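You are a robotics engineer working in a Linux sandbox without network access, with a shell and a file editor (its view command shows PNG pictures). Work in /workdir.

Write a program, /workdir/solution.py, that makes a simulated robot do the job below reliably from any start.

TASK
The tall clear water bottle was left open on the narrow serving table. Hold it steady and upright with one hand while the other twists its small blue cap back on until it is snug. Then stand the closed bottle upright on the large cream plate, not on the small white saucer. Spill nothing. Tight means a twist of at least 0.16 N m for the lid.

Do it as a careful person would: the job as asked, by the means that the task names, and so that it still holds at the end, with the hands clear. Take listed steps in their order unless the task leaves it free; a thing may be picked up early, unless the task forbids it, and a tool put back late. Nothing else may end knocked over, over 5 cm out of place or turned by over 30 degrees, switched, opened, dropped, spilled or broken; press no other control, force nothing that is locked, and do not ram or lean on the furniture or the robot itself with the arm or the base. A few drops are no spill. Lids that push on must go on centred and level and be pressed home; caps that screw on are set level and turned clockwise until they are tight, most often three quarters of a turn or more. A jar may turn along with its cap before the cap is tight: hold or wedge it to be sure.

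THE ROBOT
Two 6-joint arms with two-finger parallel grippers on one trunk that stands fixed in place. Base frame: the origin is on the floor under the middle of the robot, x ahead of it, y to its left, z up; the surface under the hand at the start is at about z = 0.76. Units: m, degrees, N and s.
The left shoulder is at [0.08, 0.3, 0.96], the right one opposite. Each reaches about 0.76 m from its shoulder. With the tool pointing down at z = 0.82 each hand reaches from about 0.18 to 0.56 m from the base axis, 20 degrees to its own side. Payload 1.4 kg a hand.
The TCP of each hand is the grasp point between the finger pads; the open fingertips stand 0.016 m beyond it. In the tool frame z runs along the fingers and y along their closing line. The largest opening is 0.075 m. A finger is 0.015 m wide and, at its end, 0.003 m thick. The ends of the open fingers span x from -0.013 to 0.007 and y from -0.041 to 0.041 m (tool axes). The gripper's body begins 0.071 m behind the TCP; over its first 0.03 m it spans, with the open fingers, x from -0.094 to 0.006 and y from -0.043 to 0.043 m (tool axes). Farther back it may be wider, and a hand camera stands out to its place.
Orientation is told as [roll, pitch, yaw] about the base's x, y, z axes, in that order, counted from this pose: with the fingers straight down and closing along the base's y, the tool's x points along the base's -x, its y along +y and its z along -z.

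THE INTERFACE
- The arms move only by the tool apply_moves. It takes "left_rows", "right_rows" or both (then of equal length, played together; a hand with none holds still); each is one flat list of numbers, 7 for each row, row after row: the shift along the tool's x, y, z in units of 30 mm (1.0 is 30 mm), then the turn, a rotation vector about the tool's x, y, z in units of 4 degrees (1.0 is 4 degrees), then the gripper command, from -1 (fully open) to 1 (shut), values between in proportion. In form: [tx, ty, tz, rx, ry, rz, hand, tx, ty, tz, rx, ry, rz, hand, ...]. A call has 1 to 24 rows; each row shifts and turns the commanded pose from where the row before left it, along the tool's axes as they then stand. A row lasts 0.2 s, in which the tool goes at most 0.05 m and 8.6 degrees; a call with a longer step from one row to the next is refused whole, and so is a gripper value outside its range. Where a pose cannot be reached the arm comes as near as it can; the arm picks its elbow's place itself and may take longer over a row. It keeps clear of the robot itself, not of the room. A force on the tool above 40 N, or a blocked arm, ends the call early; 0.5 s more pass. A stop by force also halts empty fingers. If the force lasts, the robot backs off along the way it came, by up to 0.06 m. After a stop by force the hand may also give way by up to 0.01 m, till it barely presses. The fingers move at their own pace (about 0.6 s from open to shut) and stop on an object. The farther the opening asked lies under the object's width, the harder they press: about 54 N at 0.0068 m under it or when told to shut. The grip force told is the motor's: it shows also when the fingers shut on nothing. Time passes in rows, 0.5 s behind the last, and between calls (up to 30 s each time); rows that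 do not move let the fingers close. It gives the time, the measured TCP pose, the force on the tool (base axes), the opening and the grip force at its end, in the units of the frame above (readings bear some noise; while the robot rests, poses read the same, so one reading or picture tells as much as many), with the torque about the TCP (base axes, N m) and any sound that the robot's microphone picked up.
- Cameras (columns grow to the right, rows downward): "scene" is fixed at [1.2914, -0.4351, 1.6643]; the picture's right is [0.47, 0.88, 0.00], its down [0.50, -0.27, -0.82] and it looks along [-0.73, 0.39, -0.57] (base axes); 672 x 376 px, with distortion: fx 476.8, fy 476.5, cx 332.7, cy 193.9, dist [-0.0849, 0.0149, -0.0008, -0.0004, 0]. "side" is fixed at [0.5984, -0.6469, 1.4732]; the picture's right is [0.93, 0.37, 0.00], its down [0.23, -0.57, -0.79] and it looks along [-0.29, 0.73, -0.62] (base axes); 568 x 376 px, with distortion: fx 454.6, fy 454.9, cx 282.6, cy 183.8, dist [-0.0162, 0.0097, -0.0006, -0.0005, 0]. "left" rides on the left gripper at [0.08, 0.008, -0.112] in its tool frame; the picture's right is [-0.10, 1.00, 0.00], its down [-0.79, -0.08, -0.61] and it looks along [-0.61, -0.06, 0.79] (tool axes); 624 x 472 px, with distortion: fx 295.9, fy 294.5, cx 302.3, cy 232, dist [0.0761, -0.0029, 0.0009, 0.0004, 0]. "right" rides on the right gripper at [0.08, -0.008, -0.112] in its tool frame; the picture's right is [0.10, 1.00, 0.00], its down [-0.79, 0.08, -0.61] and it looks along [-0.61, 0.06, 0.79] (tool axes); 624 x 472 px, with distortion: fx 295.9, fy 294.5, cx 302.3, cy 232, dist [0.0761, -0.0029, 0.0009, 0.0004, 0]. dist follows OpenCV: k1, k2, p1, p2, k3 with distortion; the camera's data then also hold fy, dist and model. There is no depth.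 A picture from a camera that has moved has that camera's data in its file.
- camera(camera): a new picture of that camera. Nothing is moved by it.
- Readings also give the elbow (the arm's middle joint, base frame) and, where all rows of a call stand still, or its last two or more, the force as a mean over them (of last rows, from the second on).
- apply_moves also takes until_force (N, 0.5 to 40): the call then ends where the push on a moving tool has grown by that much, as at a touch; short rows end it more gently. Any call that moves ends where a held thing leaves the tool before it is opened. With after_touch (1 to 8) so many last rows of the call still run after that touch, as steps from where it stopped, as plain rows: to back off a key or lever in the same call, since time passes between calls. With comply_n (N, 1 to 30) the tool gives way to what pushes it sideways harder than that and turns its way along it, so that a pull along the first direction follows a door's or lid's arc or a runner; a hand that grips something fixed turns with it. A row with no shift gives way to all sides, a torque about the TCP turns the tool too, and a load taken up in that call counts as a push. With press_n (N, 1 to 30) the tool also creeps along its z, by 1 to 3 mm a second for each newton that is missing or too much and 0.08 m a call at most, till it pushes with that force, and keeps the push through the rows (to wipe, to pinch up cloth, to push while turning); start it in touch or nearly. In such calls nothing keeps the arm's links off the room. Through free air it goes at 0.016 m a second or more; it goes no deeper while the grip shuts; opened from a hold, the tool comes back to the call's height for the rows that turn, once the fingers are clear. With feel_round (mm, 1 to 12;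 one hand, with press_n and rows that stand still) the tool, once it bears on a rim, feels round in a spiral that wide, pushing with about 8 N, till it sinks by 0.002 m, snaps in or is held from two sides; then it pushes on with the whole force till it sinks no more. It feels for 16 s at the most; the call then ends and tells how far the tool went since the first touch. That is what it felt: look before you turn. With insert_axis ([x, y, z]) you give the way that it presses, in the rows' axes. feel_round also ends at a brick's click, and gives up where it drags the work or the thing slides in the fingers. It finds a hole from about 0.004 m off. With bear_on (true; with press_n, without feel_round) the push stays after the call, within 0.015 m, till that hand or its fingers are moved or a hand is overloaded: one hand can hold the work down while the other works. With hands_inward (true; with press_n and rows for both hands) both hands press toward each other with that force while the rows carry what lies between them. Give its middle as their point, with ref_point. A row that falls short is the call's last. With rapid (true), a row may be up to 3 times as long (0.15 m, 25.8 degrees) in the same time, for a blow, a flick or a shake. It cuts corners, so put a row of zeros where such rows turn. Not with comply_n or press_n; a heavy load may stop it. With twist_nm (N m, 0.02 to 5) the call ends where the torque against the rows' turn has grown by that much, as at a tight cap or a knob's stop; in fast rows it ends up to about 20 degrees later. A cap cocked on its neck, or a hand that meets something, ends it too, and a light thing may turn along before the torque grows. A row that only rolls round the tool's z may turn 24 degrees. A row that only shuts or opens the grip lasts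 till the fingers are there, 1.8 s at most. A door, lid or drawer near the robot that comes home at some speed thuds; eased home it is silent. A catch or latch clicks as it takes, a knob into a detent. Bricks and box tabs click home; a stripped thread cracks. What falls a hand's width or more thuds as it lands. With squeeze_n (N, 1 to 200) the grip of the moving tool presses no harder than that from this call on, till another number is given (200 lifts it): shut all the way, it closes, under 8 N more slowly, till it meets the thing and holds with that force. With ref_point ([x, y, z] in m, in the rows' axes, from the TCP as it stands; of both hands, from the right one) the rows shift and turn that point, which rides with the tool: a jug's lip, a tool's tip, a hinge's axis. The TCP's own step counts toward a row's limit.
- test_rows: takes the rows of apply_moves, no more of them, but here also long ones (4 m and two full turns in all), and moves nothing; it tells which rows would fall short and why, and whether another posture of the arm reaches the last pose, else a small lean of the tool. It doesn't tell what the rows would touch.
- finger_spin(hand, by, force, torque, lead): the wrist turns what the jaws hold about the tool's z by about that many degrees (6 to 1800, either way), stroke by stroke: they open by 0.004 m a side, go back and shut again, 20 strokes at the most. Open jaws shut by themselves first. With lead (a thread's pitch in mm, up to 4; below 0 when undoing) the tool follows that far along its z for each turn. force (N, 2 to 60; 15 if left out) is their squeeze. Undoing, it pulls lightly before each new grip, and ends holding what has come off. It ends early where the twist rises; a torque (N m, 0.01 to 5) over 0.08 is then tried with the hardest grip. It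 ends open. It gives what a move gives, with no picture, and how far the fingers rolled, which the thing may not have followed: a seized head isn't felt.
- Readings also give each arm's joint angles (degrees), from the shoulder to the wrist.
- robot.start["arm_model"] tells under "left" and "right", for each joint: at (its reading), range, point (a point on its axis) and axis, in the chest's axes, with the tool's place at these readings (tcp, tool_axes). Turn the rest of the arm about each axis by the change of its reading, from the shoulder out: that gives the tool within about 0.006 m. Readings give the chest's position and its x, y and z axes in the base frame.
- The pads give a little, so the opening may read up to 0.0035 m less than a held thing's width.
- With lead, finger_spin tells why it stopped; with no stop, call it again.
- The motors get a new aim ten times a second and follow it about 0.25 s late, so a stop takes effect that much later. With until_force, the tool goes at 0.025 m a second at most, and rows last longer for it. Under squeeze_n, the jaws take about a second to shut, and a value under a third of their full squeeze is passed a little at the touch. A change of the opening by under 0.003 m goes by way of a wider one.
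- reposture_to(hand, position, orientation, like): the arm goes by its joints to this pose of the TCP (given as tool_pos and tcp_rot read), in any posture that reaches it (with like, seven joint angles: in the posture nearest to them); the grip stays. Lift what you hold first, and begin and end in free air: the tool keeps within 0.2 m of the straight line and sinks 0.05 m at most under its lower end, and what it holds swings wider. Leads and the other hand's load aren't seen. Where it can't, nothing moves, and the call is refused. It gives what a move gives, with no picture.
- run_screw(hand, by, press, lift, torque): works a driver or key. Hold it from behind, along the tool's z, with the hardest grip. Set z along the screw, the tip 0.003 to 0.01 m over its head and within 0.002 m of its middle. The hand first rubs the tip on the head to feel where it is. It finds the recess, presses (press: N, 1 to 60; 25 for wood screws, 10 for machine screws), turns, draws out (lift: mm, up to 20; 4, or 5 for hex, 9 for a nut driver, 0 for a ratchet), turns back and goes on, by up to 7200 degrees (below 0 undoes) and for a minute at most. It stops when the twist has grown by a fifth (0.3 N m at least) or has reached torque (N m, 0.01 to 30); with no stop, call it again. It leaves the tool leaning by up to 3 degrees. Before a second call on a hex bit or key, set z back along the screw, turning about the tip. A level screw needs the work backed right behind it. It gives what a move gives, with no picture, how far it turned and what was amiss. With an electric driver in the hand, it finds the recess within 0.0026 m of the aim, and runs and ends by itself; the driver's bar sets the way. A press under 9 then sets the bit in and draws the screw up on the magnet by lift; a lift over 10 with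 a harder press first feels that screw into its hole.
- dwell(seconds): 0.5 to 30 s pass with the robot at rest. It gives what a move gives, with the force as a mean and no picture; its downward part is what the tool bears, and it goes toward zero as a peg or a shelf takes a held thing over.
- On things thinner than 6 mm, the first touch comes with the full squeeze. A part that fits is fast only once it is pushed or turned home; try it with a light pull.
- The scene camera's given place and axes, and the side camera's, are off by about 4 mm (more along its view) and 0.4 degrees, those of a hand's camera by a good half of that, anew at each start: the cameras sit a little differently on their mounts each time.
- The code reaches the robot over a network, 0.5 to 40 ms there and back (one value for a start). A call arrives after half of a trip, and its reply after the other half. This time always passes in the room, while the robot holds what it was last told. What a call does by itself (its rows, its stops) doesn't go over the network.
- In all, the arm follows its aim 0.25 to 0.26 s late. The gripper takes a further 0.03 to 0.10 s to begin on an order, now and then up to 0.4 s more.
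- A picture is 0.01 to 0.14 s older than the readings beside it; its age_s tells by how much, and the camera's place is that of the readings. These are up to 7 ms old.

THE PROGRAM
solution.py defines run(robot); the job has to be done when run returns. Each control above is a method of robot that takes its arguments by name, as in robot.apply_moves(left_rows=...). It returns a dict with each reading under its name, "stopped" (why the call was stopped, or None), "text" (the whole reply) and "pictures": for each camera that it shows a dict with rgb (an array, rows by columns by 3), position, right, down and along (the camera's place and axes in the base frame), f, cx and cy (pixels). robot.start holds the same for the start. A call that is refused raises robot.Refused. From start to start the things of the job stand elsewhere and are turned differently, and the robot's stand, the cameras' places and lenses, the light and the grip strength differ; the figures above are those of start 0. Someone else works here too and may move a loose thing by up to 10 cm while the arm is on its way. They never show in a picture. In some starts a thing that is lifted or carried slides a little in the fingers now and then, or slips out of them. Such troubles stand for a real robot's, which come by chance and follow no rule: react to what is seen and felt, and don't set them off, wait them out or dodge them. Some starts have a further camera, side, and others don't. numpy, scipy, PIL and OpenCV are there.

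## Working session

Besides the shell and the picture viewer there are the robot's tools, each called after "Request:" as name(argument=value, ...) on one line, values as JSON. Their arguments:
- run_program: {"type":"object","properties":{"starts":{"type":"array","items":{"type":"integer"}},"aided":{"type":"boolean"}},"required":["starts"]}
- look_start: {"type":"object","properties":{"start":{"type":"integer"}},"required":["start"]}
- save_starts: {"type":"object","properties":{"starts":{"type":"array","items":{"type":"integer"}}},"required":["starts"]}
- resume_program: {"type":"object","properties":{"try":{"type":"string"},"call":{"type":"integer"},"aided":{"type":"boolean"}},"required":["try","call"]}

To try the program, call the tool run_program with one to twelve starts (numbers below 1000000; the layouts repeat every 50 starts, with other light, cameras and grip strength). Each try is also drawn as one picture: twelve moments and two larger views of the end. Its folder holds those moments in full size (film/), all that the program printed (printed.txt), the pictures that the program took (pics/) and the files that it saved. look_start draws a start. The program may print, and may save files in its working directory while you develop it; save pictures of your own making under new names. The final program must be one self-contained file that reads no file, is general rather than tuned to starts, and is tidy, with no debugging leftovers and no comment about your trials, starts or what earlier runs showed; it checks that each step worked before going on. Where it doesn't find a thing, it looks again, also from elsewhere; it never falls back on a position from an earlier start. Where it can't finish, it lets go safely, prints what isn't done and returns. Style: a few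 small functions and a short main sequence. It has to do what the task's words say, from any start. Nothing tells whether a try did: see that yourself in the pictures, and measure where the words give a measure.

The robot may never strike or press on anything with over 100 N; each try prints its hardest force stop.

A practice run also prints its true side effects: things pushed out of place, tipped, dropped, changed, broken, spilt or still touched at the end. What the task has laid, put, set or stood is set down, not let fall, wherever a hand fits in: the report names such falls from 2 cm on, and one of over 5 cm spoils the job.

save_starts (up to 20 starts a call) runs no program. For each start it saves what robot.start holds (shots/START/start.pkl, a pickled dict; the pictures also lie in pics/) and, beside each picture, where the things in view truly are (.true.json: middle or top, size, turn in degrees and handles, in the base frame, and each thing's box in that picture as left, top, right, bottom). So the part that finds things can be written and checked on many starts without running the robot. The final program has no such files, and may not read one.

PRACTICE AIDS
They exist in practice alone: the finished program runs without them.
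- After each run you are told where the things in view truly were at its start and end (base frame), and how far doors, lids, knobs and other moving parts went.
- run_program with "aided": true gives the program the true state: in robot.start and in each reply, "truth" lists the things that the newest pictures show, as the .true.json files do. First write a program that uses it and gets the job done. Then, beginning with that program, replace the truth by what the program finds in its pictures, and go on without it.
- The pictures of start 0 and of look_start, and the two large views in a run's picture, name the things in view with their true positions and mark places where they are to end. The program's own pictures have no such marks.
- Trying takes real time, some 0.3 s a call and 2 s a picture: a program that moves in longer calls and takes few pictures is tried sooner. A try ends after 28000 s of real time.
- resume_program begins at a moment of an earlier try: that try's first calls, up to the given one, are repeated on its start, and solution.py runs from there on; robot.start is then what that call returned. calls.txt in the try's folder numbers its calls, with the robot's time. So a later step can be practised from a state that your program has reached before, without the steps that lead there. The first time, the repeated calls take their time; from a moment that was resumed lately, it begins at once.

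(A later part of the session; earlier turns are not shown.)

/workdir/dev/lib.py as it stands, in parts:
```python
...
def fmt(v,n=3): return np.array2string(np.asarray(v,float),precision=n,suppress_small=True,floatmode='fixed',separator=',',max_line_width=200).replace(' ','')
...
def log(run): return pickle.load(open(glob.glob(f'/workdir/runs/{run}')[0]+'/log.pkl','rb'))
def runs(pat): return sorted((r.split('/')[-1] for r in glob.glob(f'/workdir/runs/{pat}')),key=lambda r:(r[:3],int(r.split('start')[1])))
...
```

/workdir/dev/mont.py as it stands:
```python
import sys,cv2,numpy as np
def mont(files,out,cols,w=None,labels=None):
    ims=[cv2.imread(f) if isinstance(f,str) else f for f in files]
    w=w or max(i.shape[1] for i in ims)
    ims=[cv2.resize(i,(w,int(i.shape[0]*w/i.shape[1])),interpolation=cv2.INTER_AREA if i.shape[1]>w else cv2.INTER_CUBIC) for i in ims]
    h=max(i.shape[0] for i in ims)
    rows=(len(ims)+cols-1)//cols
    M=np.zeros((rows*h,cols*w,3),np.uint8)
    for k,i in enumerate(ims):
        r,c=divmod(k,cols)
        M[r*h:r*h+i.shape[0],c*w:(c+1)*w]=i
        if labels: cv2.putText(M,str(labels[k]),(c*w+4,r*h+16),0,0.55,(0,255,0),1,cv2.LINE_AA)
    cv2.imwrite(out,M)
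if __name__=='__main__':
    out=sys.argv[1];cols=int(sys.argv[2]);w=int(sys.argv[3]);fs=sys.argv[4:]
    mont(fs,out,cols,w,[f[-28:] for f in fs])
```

Request:
run_program(starts=[3603,268,478,449,424,463,96,1101,435,440,259,272], aided=true)

```text
start 3603: the program ran to its end; ended at 144 s after 126 calls; force stops 0; side effects: water bottle is still touched; picture: runs/068_start3603/film.png
truly, at the start (base frame, m): water bottle middle [0.526, -0.334, 0.866], turned -32.0 degrees; side plate middle [0.442, 0.163, 0.77], turned 81.0 degrees; lid middle [0.48, -0.46, 0.766], turned -90.0 degrees
truly, at the end (base frame, m): water bottle middle [0.454, -0.203, 0.867], turned 9.0 degrees; side plate middle [0.442, 0.163, 0.77], turned 81.0 degrees; lid middle [0.48, -0.46, 0.766], turned -90.0 degrees; cloth napkin middle [0.823, -0.301, 0.768]
[47 p14] watch 0.47 4.4 0.0 true 2.6
[49 p15] watch 0.43 4.6 0.0 true 2.4
[53 p17] watch 0.46 5.8 0.0 true 5.1
[55 p18] watch 0.52 -4.2 0.0 true 6.2
[67 p21] hover left None B[454,-202,866]t0 C[480,-460,766]t0y-90
[105 p28] DEPTH 74 0.45 [0.4,-0.1,3.1]F3p-0.2 [0.3,-0.3,3.1]F5p-0.2 [0.3,-0.3,3.1]F6p-0.2 [0.4,-0.1,3.1]F6p-0.2 [0.3,-0.0,3.1]F8p-0.2 [0.3,-0.0,3.1]F10p-0.2 [0.4,-0.0,3.1]F11p-0.2 [0.4,-0.0,2.8]F12p-0.2
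[107 p29]   back [0.5,0.1,2.9]
[110 p30]   refit [1.0,0.2,0.1]
[120 p30] DEPTH 74 0.45 [-0.1,-0.4,3.0]F2p0.0 [-0.1,-0.4,3.0]F4p0.0 [-0.1,-0.3,3.0]F5p0.0 [-0.2,-0.3,3.0]F6p0.0 [-0.1,-0.3,3.0]F8p0.0 [-0.1,-0.3,3.0]F9p0.0 [-0.1,-0.3,3.0]F10p0.0 [-0.2,-0.4,2.9]F13p0.0
[122 p31]   back [-0.0,-0.3,3.0]
[126 p32]   refit [-0.5,0.2,0.4]

start 268: the program ran to its end; ended at 142 s after 126 calls; force stops 0; side effects: water bottle is still touched; picture: runs/068_start268/film.png
truly, at the start (base frame, m): water bottle middle [0.532, -0.336, 0.866], turned 174.0 degrees; side plate middle [0.576, 0.184, 0.77], turned 154.0 degrees; lid middle [0.48, -0.483, 0.766], turned -90.0 degrees
truly, at the end (base frame, m): water bottle middle [0.505, -0.15, 0.866], turned -162.0 degrees; side plate middle [0.576, 0.184, 0.77], turned 154.0 degrees; lid middle [0.48, -0.483, 0.766], turned -90.0 degrees; cloth napkin middle [0.823, -0.201, 0.768]
[104 p28] DEPTH 62 0.46 [1.1,0.1,4.0]F3p-0.4 [1.0,-0.5,3.7]F5p-0.4 [1.1,-0.4,3.6]F7p-0.4 [1.1,-0.5,3.5]F7p-0.4 [1.1,-0.9,3.1]F8p-0.4 [1.1,-0.5,2.9]F11p-0.4 [1.1,-1.0,2.6]F12p-0.4 [1.1,-1.0,2.0]F13p-0.4
[106 p29]   back [1.3,-0.9,3.5]
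[111 p30]   refit [-1.6,-1.0,1.2]
[120 p30] DEPTH 62 0.46 [-0.3,0.9,3.5]F1p-0.1 [-0.3,0.9,3.2]F4p-0.1 [-0.4,0.1,2.8]F4p-0.1 [-0.3,0.2,2.5]F7p-0.1 [-0.3,-0.0,2.3]F8p-0.1 [-0.4,0.5,1.6]F10p-0.1 [-0.4,0.2,1.4]F11p-0.1 [-0.4,0.4,1.1]F13p-0.1
[122 p31]   back [-0.1,0.3,3.0]
[126 p32]   refit [0.5,0.3,0.4]

start 478: the program ran to its end; ended at 254 s after 203 calls; force stops 0; side effects: water bottle is still touched; picture: runs/068_start478/film.png
truly, at the start (base frame, m): water bottle middle [0.543, -0.504, 0.866], turned 117.0 degrees; side plate middle [0.457, 0.17, 0.77], turned -24.0 degrees; lid middle [0.48, -0.587, 0.766], turned -90.0 degrees
truly, at the end (base frame, m): water bottle middle [0.467, -0.197, 0.867], turned 149.0 degrees; side plate middle [0.457, 0.17, 0.77], turned -24.0 degrees; lid middle [0.48, -0.587, 0.766], turned -90.0 degrees; cloth napkin middle [0.823, -0.301, 0.768]
[35 p14] hover right None B[543,-504,866]t0 C[480,-587,766]t0y-90
[53 p17] SLID 59 57.6 B[534,-499,868]t5 C[480,-587,766]t0y-90
Trouble: the bottle slipped in the hand
[89 p32] hover right None B[543,-503,866]t0 C[480,-587,766]t0y-90
[112 p38] watch 0.49 35.6 0.0 true 1.0
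[118 p41] watch 0.41 4.0 0.0 true 0.8
[120 p42] watch 0.46 16.2 0.0 true 0.7
[122 p43] watch 0.46 15.0 0.0 true 0.4
[124 p44] watch 0.46 11.0 0.0 true 0.8
[135 p47] hover left [50,-28,0] B[470,-194,866]t0 C[480,-587,766]t0y-90
[179 p57] DEPTH 74 0.5 [1.7,-0.6,4.7]F4p-0.5 [1.8,-0.3,4.6]F3p-0.5 [1.8,-0.6,4.4]F5p-0.5 [1.7,-0.4,4.3]F6p-0.5 [1.7,-0.9,4.3]F8p-0.5 [1.6,-1.4,4.4]F6p-0.5 [1.6,-1.1,4.1]F9p-0.5 [1.7,-1.5,3.9]F10p-0.4
[181 p58]   back [1.6,-1.4,4.5]
[186 p59]   refit [0.5,-1.8,-0.3]
[197 p59] DEPTH 74 0.5 [0.9,-0.2,5.0]F2p-0.3 [1.0,-0.0,5.0]F4p-0.3 [0.9,-0.4,4.9]F6p-0.2 [0.9,0.1,5.0]F6p-0.2 [0.9,-0.1,4.9]F6p-0.2 [0.9,-0.0,4.9]F9p-0.2 [1.0,-0.3,4.8]F9p-0.1 [0.9,-0.3,4.6]F10p-0.2
[199 p60]   back [0.9,-0.3,5.1]
[203 p61]   refit [0.2,-0.5,0.6]

start 449: the program ran to its end; ended at 151 s after 137 calls; force stops 0; side effects: water bottle is still touched; picture: runs/068_start449/film.png
truly, at the start (base frame, m): water bottle middle [0.524, -0.267, 0.866], turned -38.0 degrees; side plate middle [0.569, 0.377, 0.77], turned -44.0 degrees; lid middle [0.63, -0.229, 0.766], turned -90.0 degrees
truly, at the end (base frame, m): water bottle middle [0.519, -0.107, 0.867], turned -19.0 degrees; side plate middle [0.569, 0.377, 0.77], turned -44.0 degrees; lid middle [0.63, -0.229, 0.766], turned -90.0 degrees; cloth napkin middle [0.973, -0.201, 0.768]
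[44 p13] watch 0.72 8.5 0.0 true 3.6
[51 p16] TEXT bear ['stopped in row 6 (right hand): the arm was blocked; the comm']
[52 p16] TEXT bear ['stopped in row 11 (right hand): the arm was blocked; the com']
[53 p16] TEXT bear ['stopped in row 5 (right hand): the arm was blocked; the comm']
[113 p27] DEPTH 54 0.58 [1.2,-0.4,3.5]F1p-0.1 [0.8,-0.3,1.4]F1p0.1 [0.1,-0.2,-0.4]F1p0.3 [0.4,-0.5,-0.6]F2p0.2 [0.5,-0.4,-0.8]F3p0.2 [0.7,-0.5,-1.4]F5p0.2 [0.5,-0.4,-1.8]F5p0.2 [0.5,-0.5,-2.2]F7p0.2
[115 p28]   back [0.4,-0.2,0.5]
[120 p29]   refit [0.4,1.0,2.1]
[130 p29] DEPTH 54 0.58 [-0.7,-0.6,3.2]F2p0.1 [-1.0,-0.1,-0.5]F1p0.3 [-1.0,-0.0,-2.0]F2p0.3 [-0.9,-0.1,-2.9]F3p0.4 [-0.7,-0.1,-3.0]F3p0.3 [-0.8,0.0,-3.6]F5p0.4 [-0.8,0.0,-3.9]F6p0.4 [-0.5,-0.6,-4.0]F7p0.3
[132 p30]   back [-0.9,-0.5,-1.7]
[137 p31]   refit [0.1,-0.1,-0.0]

start 424: the program ran to its end; ended at 104 s after 95 calls; force stops 0; side effects: water bottle is still touched; picture: runs/068_start424/film.png
truly, at the start (base frame, m): water bottle middle [0.575, 0.04, 0.866], turned 93.0 degrees; side plate middle [0.364, 0.363, 0.77], turned 55.0 degrees; cloth napkin middle [0.724, 0.369, 0.768]; lid middle [0.669, -0.061, 0.766], turned -45.0 degrees; paper tissue middle [0.498, 0.655, 0.763]
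truly, at the end (base frame, m): water bottle middle [0.516, 0.098, 0.866], turned 96.0 degrees; side plate middle [0.364, 0.363, 0.77], turned 55.0 degrees; lid middle [0.669, -0.061, 0.766], turned -45.0 degrees; cloth napkin middle [0.724, 0.369, 0.768]
[71 p19] DEPTH 42 0.66 [-0.2,-0.5,3.1]F3p-0.1 [-0.1,-0.4,3.3]F2p-0.1 [-0.1,-0.2,3.2]F3p-0.1 [2.1,-0.3,4.3]F4p-0.7 [2.0,-0.8,2.8]F5p-0.6 [3.7,-0.6,2.5]F9p-1.0 [5.0,-0.9,2.4]F6p-1.3 [5.5,-1.2,2.2]F7p-1.4
[73 p20]   back [5.4,-1.3,3.4]
[78 p21]   refit [2.3,1.0,-0.4]
[88 p21] DEPTH 42 0.67 [0.2,0.4,3.6]F4p-0.2 [0.3,-0.9,3.6]F4p-0.2 [0.6,-0.5,3.5]F5p-0.2 [1.9,-0.8,2.8]F5p-0.6 [2.3,-0.7,3.0]F6p-0.7 [3.5,-1.1,3.1]F6p-0.9 [4.3,-1.3,2.9]F7p-1.1 [5.7,-1.6,2.3]F7p-1.4
[90 p22]   back [5.6,-2.3,3.5]
[95 p23]   refit [0.9,-0.9,0.1]

start 463: the program ran to its end; ended at 212 s after 175 calls; force stops 0; side effects: water bottle is still touched; picture: runs/068_start463/film.png
truly, at the start (base frame, m): water bottle middle [0.29, 0.161, 0.866], turned 62.0 degrees; side plate middle [0.041, 0.595, 0.77], turned -178.0 degrees; lid middle [0.52, 0.088, 0.766], turned -45.0 degrees; cloth napkin middle [0.724, 0.369, 0.768]; paper tissue middle [0.498, 0.655, 0.763]
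truly, at the end (base frame, m): water bottle middle [0.422, 0.162, 0.867], turned 36.0 degrees; side plate middle [0.041, 0.595, 0.77], turned -178.0 degrees; lid middle [0.52, 0.088, 0.766], turned -45.0 degrees; cloth napkin middle [0.724, 0.369, 0.768]
[47 p12] SLID 53 61.6 B[291,155,867]t1 C[520,88,766]t0y-45
Trouble: the bottle slipped in the hand
[153 p40] DEPTH 42 0.6 [2.4,0.2,4.5]F2p-0.6 [2.9,0.5,3.2]F2p-0.7 [3.6,0.0,3.3]F4p-1.0 [4.6,-0.3,2.9]F6p-1.3 [5.2,-0.2,2.5]F6p-1.4 [6.2,0.1,2.6]F4p-1.7 [7.9,-1.3,2.7]F5p-2.0 [9.9,-1.5,1.9]F8p-2.5
[155 p41]   back [9.0,-1.6,3.0]
[160 p42]   refit [-0.7,-0.0,1.4]
[170 p42] DEPTH 42 0.6 [-0.3,0.9,2.8]F2p-0.0 [0.1,0.3,1.8]F4p-0.2 [0.5,0.5,1.6]F4p-0.3 [1.4,0.1,1.6]F4p-0.5 [2.5,-0.1,1.0]F5p-0.8 [4.1,-0.1,1.0]F6p-1.2 [5.2,-0.5,1.0]F8p-1.5 [6.8,-0.7,0.6]F7p-1.9
[172 p43]   back [6.7,-1.2,1.6]
[175 p44]   refit [-0.5,0.6,-0.4]

start 96: the program ran to its end; ended at 112 s after 104 calls; force stops 0; side effects: water bottle is still touched; picture: runs/068_start96/film.png
truly, at the start (base frame, m): water bottle middle [0.467, 0.014, 0.866], turned -110.0 degrees; side plate middle [0.124, 0.58, 0.77], turned -2.0 degrees; lid middle [0.617, 0.062, 0.766], turned -45.0 degrees; cloth napkin middle [0.759, 0.405, 0.768]; paper tissue middle [0.533, 0.69, 0.763]
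truly, at the end (base frame, m): water bottle middle [0.391, 0.103, 0.867], turned -73.0 degrees; side plate middle [0.124, 0.58, 0.77], turned -2.0 degrees; lid middle [0.617, 0.062, 0.766], turned -45.0 degrees; cloth napkin middle [0.759, 0.405, 0.768]
[45 p14] watch 0.59 10.6 0.0 true 5.9
[80 p22] DEPTH 42 0.67 [-0.3,-0.7,2.6]F1p0.1 [-0.1,-0.6,0.7]F2p0.2 [0.9,-0.6,0.5]F1p0.0 [2.1,-1.1,0.8]F2p-0.3 [2.7,-1.0,0.3]F4p-0.4 [2.7,-1.8,-0.3]F4p-0.4 [2.6,-1.1,-0.5]F6p-0.4 [3.7,-0.8,-0.5]F6p-0.8
[82 p23]   back [4.0,-0.9,1.1]
[87 p24]   refit [-0.1,-1.1,0.0]
[97 p24] DEPTH 42 0.67 [-0.1,-0.1,2.3]F3p-0.1 [-0.0,0.1,0.1]F3p-0.1 [-0.1,0.0,-0.2]F3p-0.1 [1.5,0.1,-0.4]F3p-0.4 [2.2,0.8,-0.0]F3p-0.5 [2.9,1.0,-0.7]F6p-0.5 [3.0,1.3,-0.8]F5p-0.6 [4.5,0.3,-0.7]F6p-0.9
[99 p25]   back [4.1,-0.7,0.5]
[104 p26]   refit [0.7,-1.7,-0.1]

start 1101: the program ran to its end; ended at 104 s after 94 calls; force stops 0; side effects: water bottle is still touched; picture: runs/068_start1101/film.png
truly, at the start (base frame, m): water bottle middle [0.442, -0.275, 0.866], turned 6.0 degrees; side plate middle [0.414, 0.141, 0.77], turned 5.0 degrees; lid middle [0.438, -0.34, 0.766], turned -90.0 degrees
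truly, at the end (base frame, m): water bottle middle [0.409, -0.185, 0.867], turned 8.0 degrees; side plate middle [0.414, 0.141, 0.77], turned 5.0 degrees; lid middle [0.438, -0.34, 0.766], turned -90.0 degrees; cloth napkin middle [0.823, -0.251, 0.768]
[26 p9] hover left None B[442,-275,866]t0 C[438,-340,766]t0y-90
[73 p20] DEPTH 78 0.38 [-0.5,0.0,3.6]F2p-0.1 [0.2,0.1,1.1]F2p-0.3 [0.0,0.1,-1.6]F3p-0.2 [0.0,0.2,-1.8]F4p-0.2 [-0.0,0.3,-1.9]F6p-0.2 [0.0,0.1,-2.0]F8p-0.2 [0.0,-0.2,-2.2]F7p-0.2 [0.1,0.2,-2.4]F11p-0.2
[75 p21]   back [0.4,0.3,-1.5]
[79 p22]   refit [0.9,0.3,0.2]
[89 p22] DEPTH 78 0.38 [-0.1,0.0,2.9]F1p-0.0 [0.2,-0.2,0.1]F2p-0.0 [0.4,0.1,-1.7]F3p-0.0 [0.3,-0.0,-1.8]F4p-0.0 [0.3,-0.0,-1.9]F6p-0.0 [0.4,0.1,-2.1]F8p-0.0 [0.4,-0.1,-2.4]F10p-0.0 [0.3,-0.1,-2.6]F11p-0.0
[91 p23]   back [0.4,-0.0,-1.2]
[94 p24]   refit [-0.0,0.5,-0.1]

start 435: the program ran to its end; ended at 88 s after 86 calls; force stops 0; side effects: water bottle is still touched; picture: runs/068_start435/film.png
truly, at the start (base frame, m): water bottle middle [0.43, -0.157, 0.866], turned -107.0 degrees; side plate middle [0.448, 0.359, 0.77], turned 157.0 degrees; lid middle [0.409, -0.34, 0.766], turned -90.0 degrees; cloth napkin middle [0.823, -0.251, 0.768]
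truly, at the end (base frame, m): water bottle middle [0.43, -0.158, 0.867], turned -107.0 degrees; side plate middle [0.448, 0.359, 0.77], turned 157.0 degrees; lid middle [0.409, -0.34, 0.766], turned -90.0 degrees; cloth napkin middle [0.823, -0.251, 0.768]
[64 p16] DEPTH 74 0.35 [-0.3,0.7,2.9]F1p-0.0 [0.7,1.1,1.0]F2p-0.1 [0.8,1.1,-1.2]F4p-0.1 [0.8,0.9,-1.3]F5p-0.1 [0.9,1.0,-1.5]F7p-0.1 [0.9,0.9,-1.7]F10p-0.1 [0.9,0.8,-2.0]F13p-0.1 [1.0,0.3,-2.2]F15p-0.1
[66 p17]   back [1.0,0.1,-0.9]
[70 p18]   refit [1.2,-0.8,1.5]
[81 p18] DEPTH 74 0.35 [-0.9,0.5,2.1]F1p0.0 [-2.4,0.4,-0.5]F2p0.4 [-1.5,0.2,-2.8]F3p0.3 [-1.5,0.6,-2.9]F4p0.3 [-1.5,0.4,-3.0]F6p0.3 [-1.5,0.6,-3.2]F8p0.3 [-1.4,0.7,-3.3]F10p0.3 [-1.4,0.3,-3.5]F13p0.3
[83 p19]   back [-3.6,0.2,-2.1]
[86 p20]   refit [-1.1,-0.3,-1.2]

start 440: the program ran to its end; ended at 88 s after 87 calls; force stops 0; side effects: water bottle is still touched; picture: runs/068_start440/film.png
truly, at the start (base frame, m): water bottle middle [0.343, -0.111, 0.866], turned -53.0 degrees; side plate middle [0.469, 0.213, 0.77], turned 120.0 degrees; lid middle [0.48, -0.263, 0.766], turned -90.0 degrees; cloth napkin middle [0.823, -0.251, 0.768]
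truly, at the end (base frame, m): water bottle middle [0.343, -0.111, 0.866], turned -53.0 degrees; side plate middle [0.469, 0.213, 0.77], turned 120.0 degrees; lid middle [0.48, -0.263, 0.766], turned -90.0 degrees; cloth napkin middle [0.823, -0.251, 0.768]
[63 p16] DEPTH 82 0.42 [-0.1,-0.1,1.8]F2p-0.3 [-0.1,-0.0,1.6]F4p-0.3 [-0.2,-0.0,1.3]F4p-0.2 [-0.1,-0.1,1.3]F6p-0.3 [-0.1,-0.2,1.1]F6p-0.3 [-0.1,-0.2,0.9]F7p-0.3 [-0.1,-0.3,0.7]F9p-0.3 [0.0,-0.4,0.4]F10p-0.3
[65 p17]   back [0.0,-0.2,1.3]
[70 p18]   refit [-1.9,-0.7,-0.2]
[81 p18] DEPTH 82 0.42 [-0.8,0.0,1.9]F0p0.0 [-0.8,-0.1,1.6]F2p0.1 [-0.9,0.4,1.5]F4p0.1 [-0.9,0.3,1.4]F4p0.1 [-0.9,0.4,1.3]F6p0.1 [-0.9,0.5,1.1]F7p0.1 [-0.8,0.1,0.9]F7p0.1 [-0.7,-0.1,0.9]F10p0.1
[83 p19]   back [-0.7,0.4,1.8]
[87 p20]   refit [0.8,-0.4,0.3]

start 259: the program ran to its end; ended at 93 s after 88 calls; force stops 0; side effects: water bottle is still touched; picture: runs/068_start259/film.png
truly, at the start (base frame, m): water bottle middle [0.435, -0.035, 0.866], turned -164.0 degrees; side plate middle [0.533, 0.281, 0.77], turned 113.0 degrees; lid middle [0.53, -0.243, 0.766], turned -90.0 degrees
truly, at the end (base frame, m): water bottle middle [0.436, -0.034, 0.867], turned -163.0 degrees; side plate middle [0.533, 0.281, 0.77], turned 113.0 degrees; lid middle [0.53, -0.243, 0.766], turned -90.0 degrees; cloth napkin middle [0.873, -0.301, 0.768]
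[66 p17] DEPTH 66 0.47 [-0.5,0.1,1.9]F2p-0.0 [0.2,-0.2,0.0]F3p-0.1 [1.8,1.9,-1.7]F2p-0.4 [2.4,1.5,-3.3]F2p-0.5 [2.4,1.5,-3.6]F4p-0.5 [2.5,1.1,-4.0]F6p-0.5 [2.6,1.5,-4.0]F6p-0.5 [2.6,1.3,-4.4]F7p-0.5
[68 p18]   back [2.5,1.4,-3.2]
[71 p19]   refit [0.3,-2.0,0.8]
[81 p19] DEPTH 66 0.47 [-0.5,-0.6,2.8]F0p-0.0 [-1.6,-1.7,-1.4]F1p0.3 [-2.1,-2.3,-4.3]F0p0.5 [-2.2,-2.1,-4.7]F4p0.5 [-2.0,-2.2,-4.9]F6p0.5 [-1.9,-2.2,-5.0]F5p0.5 [-1.9,-2.3,-5.1]F8p0.5 [-1.9,-2.1,-5.3]F9p0.5
[83 p20]   back [-2.0,-1.6,-3.7]
[88 p21]   refit [-0.6,1.9,-0.1]

start 272: the program ran to its end; ended at 92 s after 89 calls; force stops 0; side effects: water bottle is still touched; picture: runs/068_start272/film.png
truly, at the start (base frame, m): water bottle middle [0.51, 0.033, 0.866], turned -123.0 degrees; side plate middle [0.495, 0.46, 0.77], turned -11.0 degrees; lid middle [0.48, -0.155, 0.766], turned -90.0 degrees; cloth napkin middle [0.823, -0.201, 0.768]
truly, at the end (base frame, m): water bottle middle [0.51, 0.031, 0.867], turned -124.0 degrees; side plate middle [0.495, 0.46, 0.77], turned -11.0 degrees; lid middle [0.48, -0.155, 0.766], turned -90.0 degrees; cloth napkin middle [0.823, -0.201, 0.768]; paper tissue middle [0.865, 0.161, 0.763]
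[25 p9] hover left None B[510,33,866]t0 C[480,-155,766]t0y-90
[69 p17] DEPTH 42 0.44 [-0.7,0.1,2.8]F3p-0.0 [-0.9,0.2,0.5]F0p0.1 [-0.9,0.8,-0.3]F6p-0.1 [-0.9,0.5,-0.7]F9p-0.1 [-0.8,1.2,-1.1]F12p-0.3 [-0.8,1.4,-1.6]F14p-0.3 [-0.7,1.9,-2.2]F17p-0.6 [-0.7,1.5,-2.5]F19p-0.6
[71 p18]   back [-0.5,1.7,0.0]
[75 p19]   refit [1.2,2.1,0.4]
[84 p19] DEPTH 42 0.44 [0.4,-1.1,3.6]F2p-0.2 [-0.8,-0.2,-0.1]F2p0.2 [-0.8,-0.5,-0.5]F6p0.2 [-0.4,-0.3,-0.8]F8p0.1 [-0.3,0.1,-1.3]F11p0.1 [-0.5,0.1,-2.0]F14p-0.2 [-0.5,0.1,-2.3]F18p-0.2 [-0.6,-0.2,-2.6]F19p-0.4
[86 p20]   back [-0.5,-0.6,-0.0]
[89 p21]   refit [-0.6,0.1,0.4]
```

```bash
cd /workdir/dev; cat > t86.py <<'P'
from lib import *
ims=[];lab=[]
for r in runs('068*'):
    L=log(r); i=[k for k,l in enumerate(L) if l[0]=='take_cap'][-1]
    im=L[i][2]['pictures']['right']['rgb']; ims.append((255*(im[100:300,170:440,::-1]/255)**.6).astype(np.uint8)); lab.append(r[4:])
mont(ims,'o.png',4,480,lab)
P
python t86.py
```

```text
(no output)
```

View /workdir/dev/o.png

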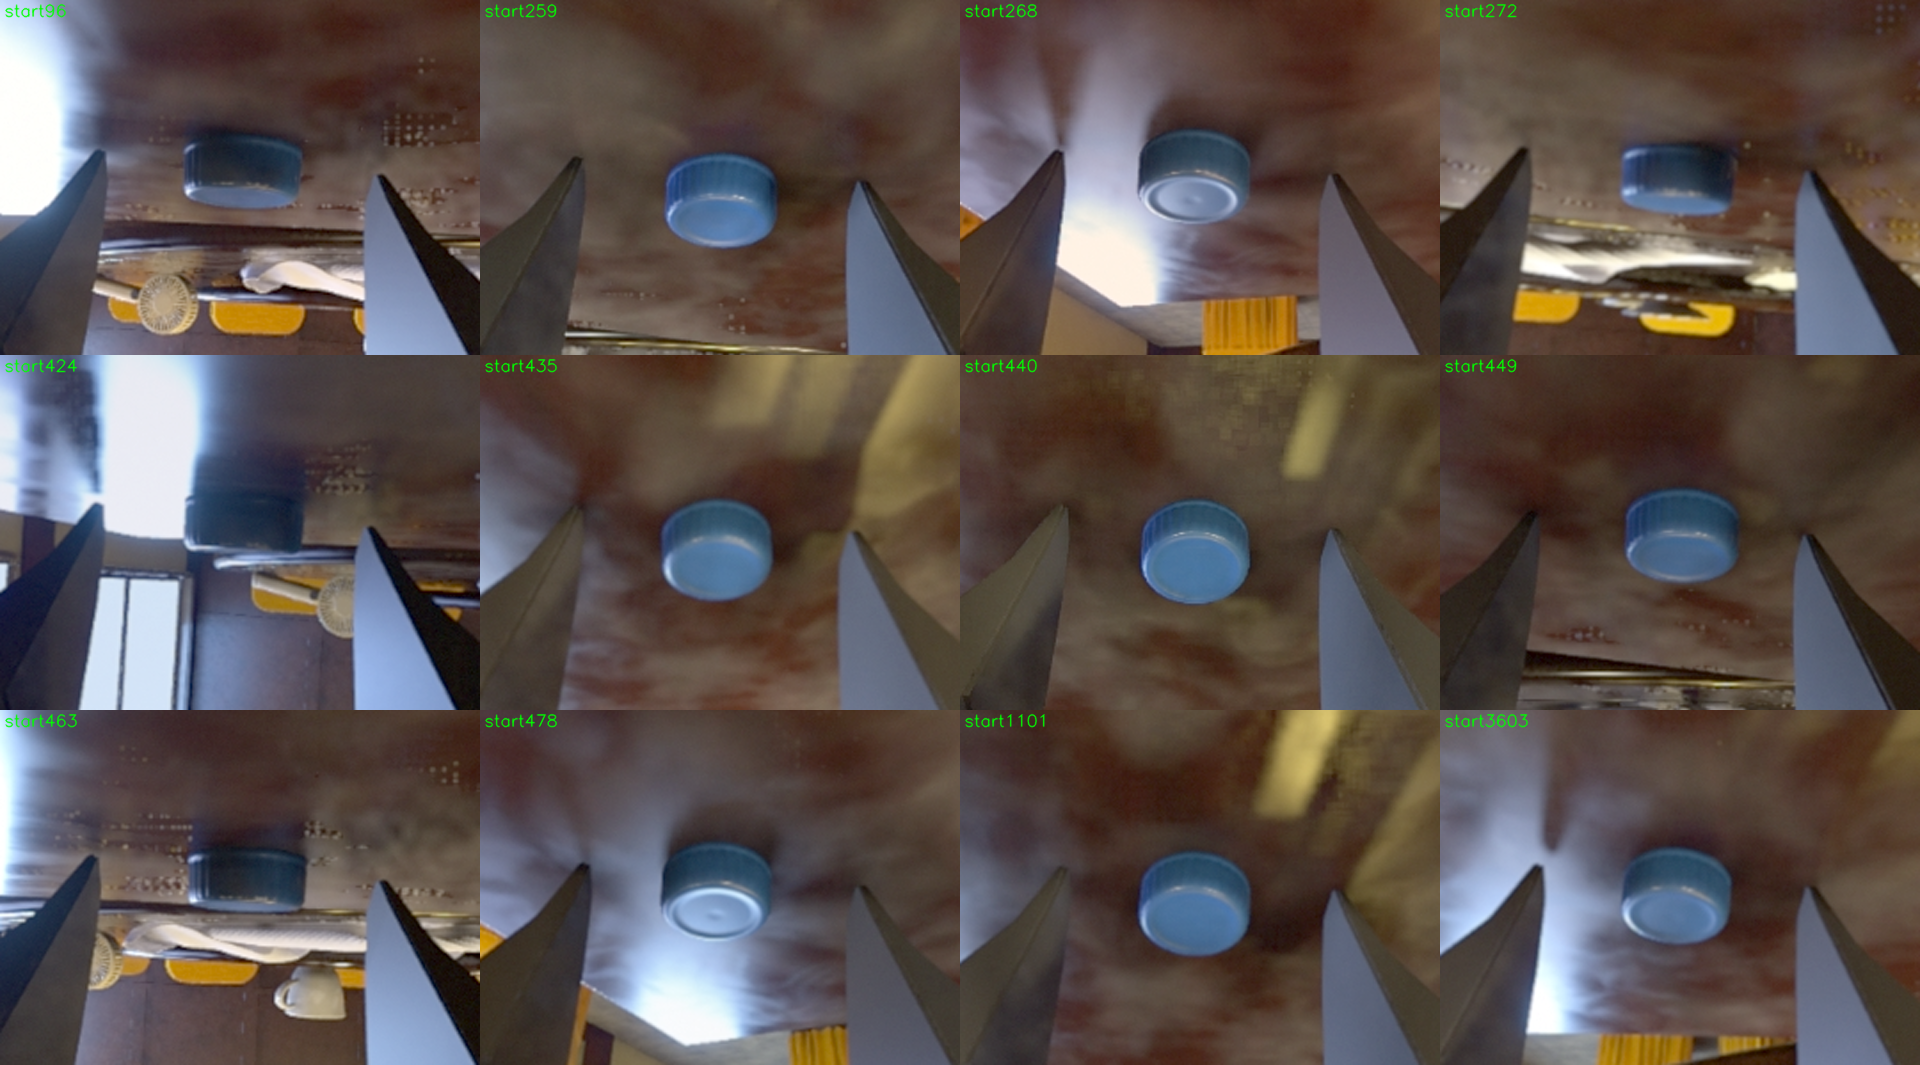

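View /workdir/runs/068_start3603/film.png

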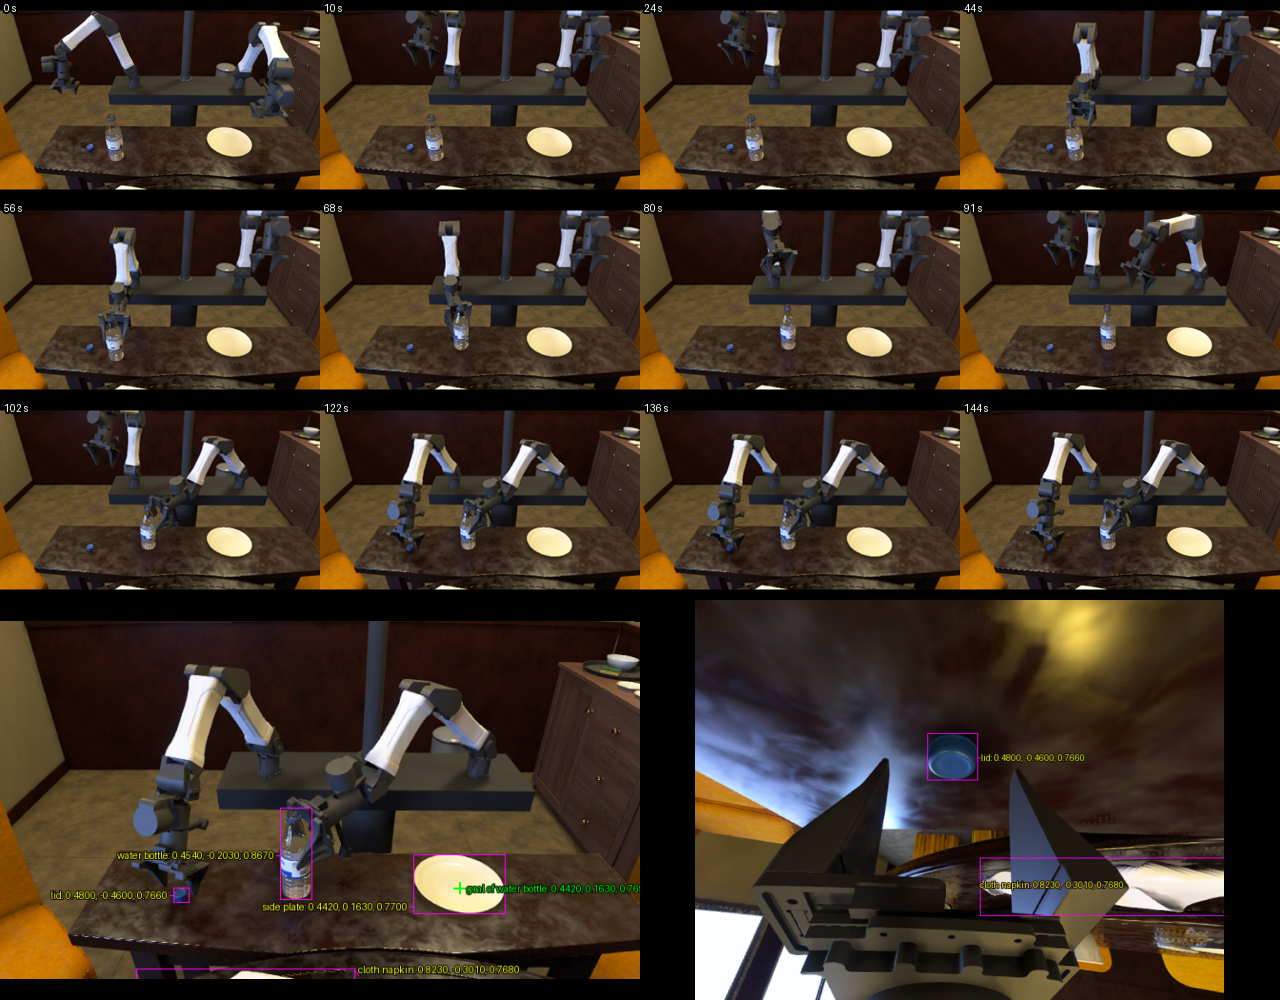

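```bash
cd /workdir/dev; cat > t87.py <<'P'
from lib import *
import re
# sink depth at seating, and number of misses
for r in runs('06[124578]*')+runs('05[4679]*'):
    if not os.path.exists(f'/workdir/runs/{r}/calls.pkl'): continue
    C,S=pickle.load(open(f'/workdir/runs/{r}/calls.pkl','rb')); L=log(r)
    z=[l[2]['reply']['right_tool_pos'][2] for l in L if l[0]=='seat_cap']
    T=[l[2]['T']['lid'].get('tilt') for l in L if l[0]=='seat_cap']
    if len(z)>1: print(r,len(z)-1,'sank',round(1e3*(z[-2]-z[-1]),1),'rests',fmt(1e3*(np.array(z[:-1])-z[-1]),0),'tilt',T[0],max(T),T[-1],flush=True)
P
timeout 550 python t87.py
```

```text
061_start46 2 sank 6.5 rests [7.,7.] tilt 3 3 0
061_start96 8 sank 6.8 rests [3.,3.,1.,3.,2.,3.,-0.,7.] tilt 2 3 1
061_start99 35 sank 5.3 rests [-4.,-4.,-4.,-4.,-4.,-4.,-4.,-4.,-4.,-4.,-4.,-4.,-4.,-4.,-4.,-4.,-4.,-4.,-4.,-4.,-4.,-4.,-4.,-4.,-2.,-3.,-6.,-1.,3.,5.,6.,5.,5.,5.,5.] tilt 1 7 6
061_start149 10 sank 6.8 rests [7.,7.,7.,6.,7.,7.,7.,7.,7.,7.] tilt 1 1 1
061_start324 2 sank 6.9 rests [7.,7.] tilt 1 1 0
061_start403 2 sank 6.2 rests [6.,6.] tilt 1 2 1
061_start424 1 sank 7.1 rests [7.] tilt 1 1 0
061_start449 14 sank 4.4 rests [1.,-3.,0.,-3.,-0.,1.,4.,1.,5.,3.,3.,4.,0.,4.] tilt 9 19 19
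061_start463 2 sank 6.5 rests [7.,6.] tilt 2 2 1
061_start478 1 sank 4.1 rests [4.] tilt 1 1 0
061_start499 5 sank 7.1 rests [6.,6.,5.,6.,7.] tilt 6 7 7
061_start1101 1 sank 5.4 rests [5.] tilt 2 2 1
062_start96 2 sank 7.4 rests [8.,7.] tilt 2 2 0
062_start149 1 sank 6.9 rests [7.] tilt 0 0 0
062_start206 1 sank 6.8 rests [7.] tilt 1 1 0
062_start249 1 sank 6.4 rests [6.] tilt 0 0 0
062_start403 1 sank 5.2 rests [5.] tilt 4 4 1
062_start432 1 sank 5.8 rests [6.] tilt 1 1 0
062_start437 9 sank 6.1 rests [4.,4.,4.,4.,6.,6.,6.,6.,6.] tilt 1 1 0
062_start463 1 sank 6.8 rests [7.] tilt 1 1 0
062_start478 6 sank 6.1 rests [6.,6.,6.,6.,6.,6.] tilt 1 1 0
062_start1101 5 sank 6.7 rests [6.,7.,7.,7.,7.] tilt 1 1 1
064_start96 3 sank 7.1 rests [7.,7.,7.] tilt 4 4 1
064_start99 2 sank 6.5 rests [6.,7.] tilt 1 2 0
064_start149 5 sank 6.4 rests [7.,6.,6.,7.,6.] tilt 0 0 0
064_start199 1 sank 6.8 rests [7.] tilt 1 1 0
064_start206 1 sank 6.5 rests [7.] tilt 1 1 0
064_start403 1 sank 4.5 rests [5.] tilt 4 4 1
064_start424 1 sank 6.2 rests [6.] tilt 2 2 0
064_start435 2 sank 6.9 rests [7.,7.] tilt 0 0 0
064_start440 4 sank 6.3 rests [6.,6.,6.,6.] tilt 1 1 0
064_start463 2 sank 6.6 rests [7.,7.] tilt 2 2 0
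064_start478 8 sank 5.9 rests [-2.,4.,4.,4.,6.,6.,6.,6.] tilt 0 2 0
064_start1101 2 sank 6.6 rests [6.,7.] tilt 1 1 0
065_start96 2 sank 6.9 rests [6.,7.] tilt 3 3 0
065_start199 3 sank 6.9 rests [7.,7.,7.] tilt 0 0 0
065_start259 1 sank 6.7 rests [7.] tilt 1 1 0
065_start268 2 sank 7.0 rests [6.,7.] tilt 6 6 6
065_start272 3 sank 6.6 rests [7.,6.,7.] tilt 2 2 0
065_start403 1 sank 4.3 rests [4.] tilt 5 5 5
065_start424 1 sank 6.4 rests [6.] tilt 1 1 0
065_start437 4 sank 6.8 rests [7.,7.,7.,7.] tilt 2 2 1
065_start441 2 sank 6.7 rests [6.,7.] tilt 2 2 1
065_start463 3 sank 6.0 rests [7.,6.,6.] tilt 2 2 1
065_start478 6 sank 6.1 rests [6.,6.,6.,6.,7.,6.] tilt 1 2 0
065_start1101 1 sank 6.4 rests [6.] tilt 2 2 1
067_start3213 1 sank 4.6 rests [5.] tilt 2 2 0
067_start3603 2 sank 6.4 rests [5.,6.] tilt 2 2 1
054_start255 3 sank 7.1 rests [7.,7.,7.] tilt 4 4 1
054_start260 5 sank 6.4 rests [0.,6.,6.,6.,6.] tilt 0 2 0
054_start261 1 sank 6.7 rests [7.] tilt 0 0 0
054_start262 1 sank 6.3 rests [6.] tilt 2 2 0
054_start264 2 sank 6.6 rests [6.,7.] tilt 0 0 0
054_start265 1 sank 6.6 rests [7.] tilt 1 1 0
054_start266 1 sank 4.9 rests [5.] tilt 1 1 0
054_start269 3 sank 5.5 rests [6.,6.,6.] tilt 2 2 0
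054_start270 1 sank 6.4 rests [6.] tilt 1 1 0
054_start273 10 sank 6.8 rests [3.,3.,3.,3.,0.,7.,7.,7.,7.,7.] tilt 1 1 0
054_start275 5 sank 6.4 rests [6.,7.,6.,6.,6.] tilt 1 1 0
054_start276 4 sank 6.8 rests [3.,4.,4.,7.] tilt 3 5 4
056_start7 1 sank 6.4 rests [6.] tilt 1 1 0
056_start13 6 sank 6.5 rests [16.,17.,7.,8.,7.,7.] tilt 0 1 0
056_start24 2 sank 7.0 rests [7.,7.] tilt 0 1 0
056_start46 1 sank 7.1 rests [7.] tilt 2 2 1
056_start63 14 sank -6.9 rests [-1.,-1.,-1.,-1.,-1.,-7.,0.,0.,18.,0.,0.,14.,0.,-7.] tilt 1 3 3
056_start96 15 sank 7.7 rests [6.,6.,7.,6.,7.,6.,6.,6.,6.,5.,8.,8.,8.,7.,8.] tilt 4 4 0
057_start13 2 sank 4.2 rests [4.,4.] tilt 2 2 0
057_start46 2 sank 6.8 rests [7.,7.] tilt 3 3 0
057_start63 1 sank 6.7 rests [7.] tilt 2 2 0
057_start96 8 sank 7.2 rests [4.,7.,6.,7.,6.,7.,7.,7.] tilt 2 3 1
057_start274 1 sank 6.5 rests [6.] tilt 2 2 0
057_start324 2 sank 6.7 rests [7.,7.] tilt 1 1 0
057_start403 5 sank 6.3 rests [6.,7.,7.,7.,6.] tilt 4 4 1
057_start413 1 sank 6.8 rests [7.] tilt 3 3 0
057_start417 2 sank 6.4 rests [6.,6.] tilt 1 1 0
057_start424 1 sank 6.4 rests [6.] tilt 1 1 0
057_start446 1 sank 7.6 rests [8.] tilt 3 3 0
057_start449 9 sank 6.6 rests [1.,1.,2.,1.,2.,1.,1.,-0.,7.] tilt 1 1 0
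059_start428 3 sank 6.7 rests [6.,6.,7.] tilt 1 1 1
059_start429 1 sank 6.1 rests [6.] tilt 2 2 1
059_start430 1 sank 4.9 rests [5.] tilt 5 6 6
059_start431 4 sank 6.4 rests [6.,6.,7.,6.] tilt 1 1 0
059_start432 4 sank 6.2 rests [6.,6.,7.,6.] tilt 1 1 0
059_start434 1 sank 6.2 rests [6.] tilt 1 1 0
059_start435 3 sank 5.1 rests [4.,4.,5.] tilt 3 5 5
059_start436 6 sank 6.3 rests [7.,7.,7.,7.,7.,6.] tilt 1 1 0
059_start437 1 sank 6.4 rests [6.] tilt 1 1 1
059_start438 6 sank 6.9 rests [7.,7.,7.,7.,6.,7.] tilt 0 3 0
059_start439 1 sank 4.1 rests [4.] tilt 1 1 0
059_start1101 2 sank 4.2 rests [5.,4.] tilt 2 2 1
```

```bash
cd /workdir/dev; cat > t88.py <<'P'
from lib import *
O=sorted(pickle.load(open('t81_0.pkl','rb'))+pickle.load(open('t81_1.pkl','rb')),key=lambda x:x[:2])
import itertools
for r,g in itertools.groupby(O,key=lambda x:x[0]):
    g=list(g); print(r,round(g[0][3]),' '.join(f"{x[2][0]}{x[6]:.0f}({x[5]:.2f},t{x[4]})" for x in g))
P
python t88.py
```

```text
046_start153 74 h10(0.84,t7) h10(0.84,t7) r9(0.84,t6) s7(0.82,t4)
047_start274 42 h10(0.75,t6) h12(0.71,t6) r11(0.69,t5) s-18(0.73,t1)
056_start13 42 h5(0.71,t1) h6(0.74,t2) r3(0.66,t1) s-20(0.73,t0)
056_start24 42 h3(0.75,t1) h3(0.72,t1) r1(0.72,t1) s1(0.63,t0)
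056_start46 42 h-3(0.72,t1) h-1(0.70,t1) r-4(0.65,t2) s-29(0.64,t1)
056_start63 42 h3(0.64,t1) r-20(0.60,t1) h0(0.62,t1) s-4(0.58,t3)
056_start7 78 h-5(0.89,t0) h-4(0.88,t0) r-6(0.87,t1) s-4(0.88,t0)
056_start96 42 h0(0.69,t2) h-3(0.68,t2) r-2(0.69,t3) s0(0.71,t0)
057_start13 42 h5(0.67,t1) h4(0.71,t1) r3(0.68,t1) s4(0.67,t0)
057_start274 42 h6(0.71,t1) h7(0.68,t1) r2(0.72,t2) s-18(0.69,t0)
057_start324 42 h3(0.67,t1) h4(0.68,t1) r6(0.63,t0) s-18(0.67,t0)
057_start403 74 h10(0.82,t4) h11(0.80,t4) r11(0.81,t4) s4(0.74,t1)
057_start413 42 h3(0.69,t1) h3(0.67,t1) r-1(0.64,t3) s-20(0.63,t0)
057_start417 54 h-3(0.80,t1) h-4(0.82,t1) r-1(0.82,t1) s1(0.82,t0)
057_start424 42 h9(0.81,t4) h10(0.77,t4) r8(0.76,t1) s-17(0.76,t0)
057_start446 42 h-0(0.78,t0) h-0(0.80,t0) r-5(0.78,t3) s-29(0.78,t0)
057_start449 54 h-2(0.81,t0) h-3(0.84,t0) r-3(0.83,t1) s-9(0.87,t0)
057_start46 42 h-2(0.71,t1) h-2(0.74,t1) r-6(0.66,t2) s3(0.69,t0)
057_start63 46 h4(0.67,t1) h4(0.66,t1) r3(0.64,t2) s-24(0.68,t0)
057_start96 42 h-1(0.70,t1) h-0(0.71,t1) r-3(0.66,t2) s-26(0.69,t1)
061_start1101 79 h5(0.86,t2) h0(0.90,t2) r14(0.86,t2) s-0(0.88,t1)
061_start149 54 h3(0.82,t2) h-2(0.83,t1) r-2(0.85,t1) s-5(0.84,t1)
061_start324 42 h4(0.67,t2) h2(0.65,t1) r5(0.61,t0) s-18(0.59,t0)
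061_start403 75 h7(0.77,t2) h5(0.76,t2) r6(0.74,t2) s5(0.76,t1)
061_start424 43 h7(0.80,t3) h7(0.82,t2) r5(0.79,t1) s6(0.78,t0)
061_start449 51 h5(0.88,t11) h5(0.88,t10) r4(0.86,t9) r6(0.87,t12) r5(0.87,t11) r6(0.87,t11) r5(0.87,t11) r7(0.88,t12) r6(0.88,t11) r7(0.88,t12) r8(0.90,t15) r9(0.90,t16) r10(0.90,t17) r11(0.89,t18) r12(0.89,t19) r12(0.89,t19) s12(0.89,t19)
061_start46 42 h-2(0.67,t0) h-2(0.69,t0) r-3(0.60,t2) s-6(0.62,t0)
061_start463 43 h5(0.68,t3) h3(0.67,t2) r1(0.64,t1) s-19(0.68,t1)
061_start478 74 h1(0.84,t1) h20(0.79,t1) r1(0.83,t1) s5(0.78,t0)
061_start499 54 h1(0.84,t1) h0(0.85,t0) r-5(0.90,t6) s-4(0.90,t7)
061_start96 42 h-0(0.67,t1) h-1(0.67,t1) r-2(0.71,t3) s-23(0.69,t1)
061_start99 51 h-2(0.86,t1) h3(0.92,t7) r3(0.92,t7) s1(0.90,t6)
064_start1101 79 h11(0.86,t1) h-1(0.89,t1) r-0(0.88,t1) s-1(0.88,t0)
064_start149 54 h1(0.86,t1) h0(0.89,t1) r1(0.87,t0) s2(0.81,t0)
064_start199 54 h-10(0.82,t0) h-5(0.83,t0) r-4(0.82,t1) s-3(0.80,t0)
064_start206 62 h7(0.76,t1) h9(0.75,t1) r7(0.70,t1) s18(0.77,t0)
064_start403 74 h0(0.81,t3) h1(0.82,t3) r-1(0.80,t4) s-0(0.81,t1)
064_start424 43 h12(0.79,t6) h11(0.79,t4) r9(0.75,t2) s-16(0.76,t0)
064_start435 74 h26(0.79,t1) h23(0.77,t1) r24(0.77,t0) s9(0.77,t0)
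064_start440 82 h3(0.92,t1) h3(0.92,t1) r1(0.91,t0) s5(0.88,t0)
064_start463 43 h2(0.69,t2) h1(0.69,t1) r-0(0.64,t1) s-19(0.60,t0)
064_start478 74 h-1(0.82,t1) h19(0.80,t1) r19(0.83,t1) s-5(0.81,t0)
064_start96 42 h-1(0.68,t1) h-3(0.71,t1) r-4(0.64,t3) s-22(0.69,t1)
064_start99 50 h-0(0.88,t5) h-0(0.89,t5) r-1(0.90,t2) s-2(0.86,t0)
065_start1101 79 h9(0.88,t2) h13(0.88,t1) r15(0.89,t2) s14(0.85,t1)
065_start199 51 h-5(0.85,t1) h-5(0.86,t1) r-6(0.84,t0) s-9(0.81,t0)
065_start259 67 h-2(0.89,t2) h-4(0.88,t1) r-5(0.87,t1) s-4(0.87,t0)
065_start268 62 h-33(0.60,t5) h-7(0.65,t5) r-7(0.62,t6) s-8(0.63,t6)
065_start272 41 h-5(0.85,t1) h-6(0.84,t1) r-6(0.82,t2) s-5(0.79,t0)
065_start403 74 h3(0.83,t4) h4(0.82,t4) r-31(0.67,t5) s-9(0.67,t5)
065_start424 43 h5(0.76,t2) h5(0.72,t1) r3(0.68,t1) s-14(0.68,t0)
065_start437 75 h-5(0.89,t1) h-23(0.89,t1) r11(0.88,t2) s-6(0.86,t1)
065_start441 78 h-1(0.92,t1) h-6(0.91,t1) r-6(0.90,t2) s-6(0.90,t1)
065_start463 43 h6(0.78,t4) h5(0.78,t3) r4(0.74,t2) s-22(0.77,t1)
065_start478 78 h22(0.85,t1) h31(0.80,t1) r22(0.80,t2) s-7(0.85,t0)
065_start96 42 h-3(0.73,t2) h-4(0.76,t2) r-6(0.69,t3) s2(0.76,t0)
066_start3603 74 r19(0.81,t-1) r19(0.81,t-1) r19(0.79,t-1) r-30(0.64,t-1) r21(0.86,t-1) r21(0.86,t-1) r20(0.86,t-1) r23(0.84,t-1) r28(0.83,t-1) r29(0.83,t-1) r30(0.84,t-1) r30(0.84,t-1) s-27(0.88,t-1)
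067_start3213 43 h5(0.73,t2) h4(0.75,t1) r2(0.75,t2) s3(0.71,t0)
067_start3603 74 h17(0.75,t1) h18(0.77,t1) r-1(0.79,t2) s19(0.78,t1)
```

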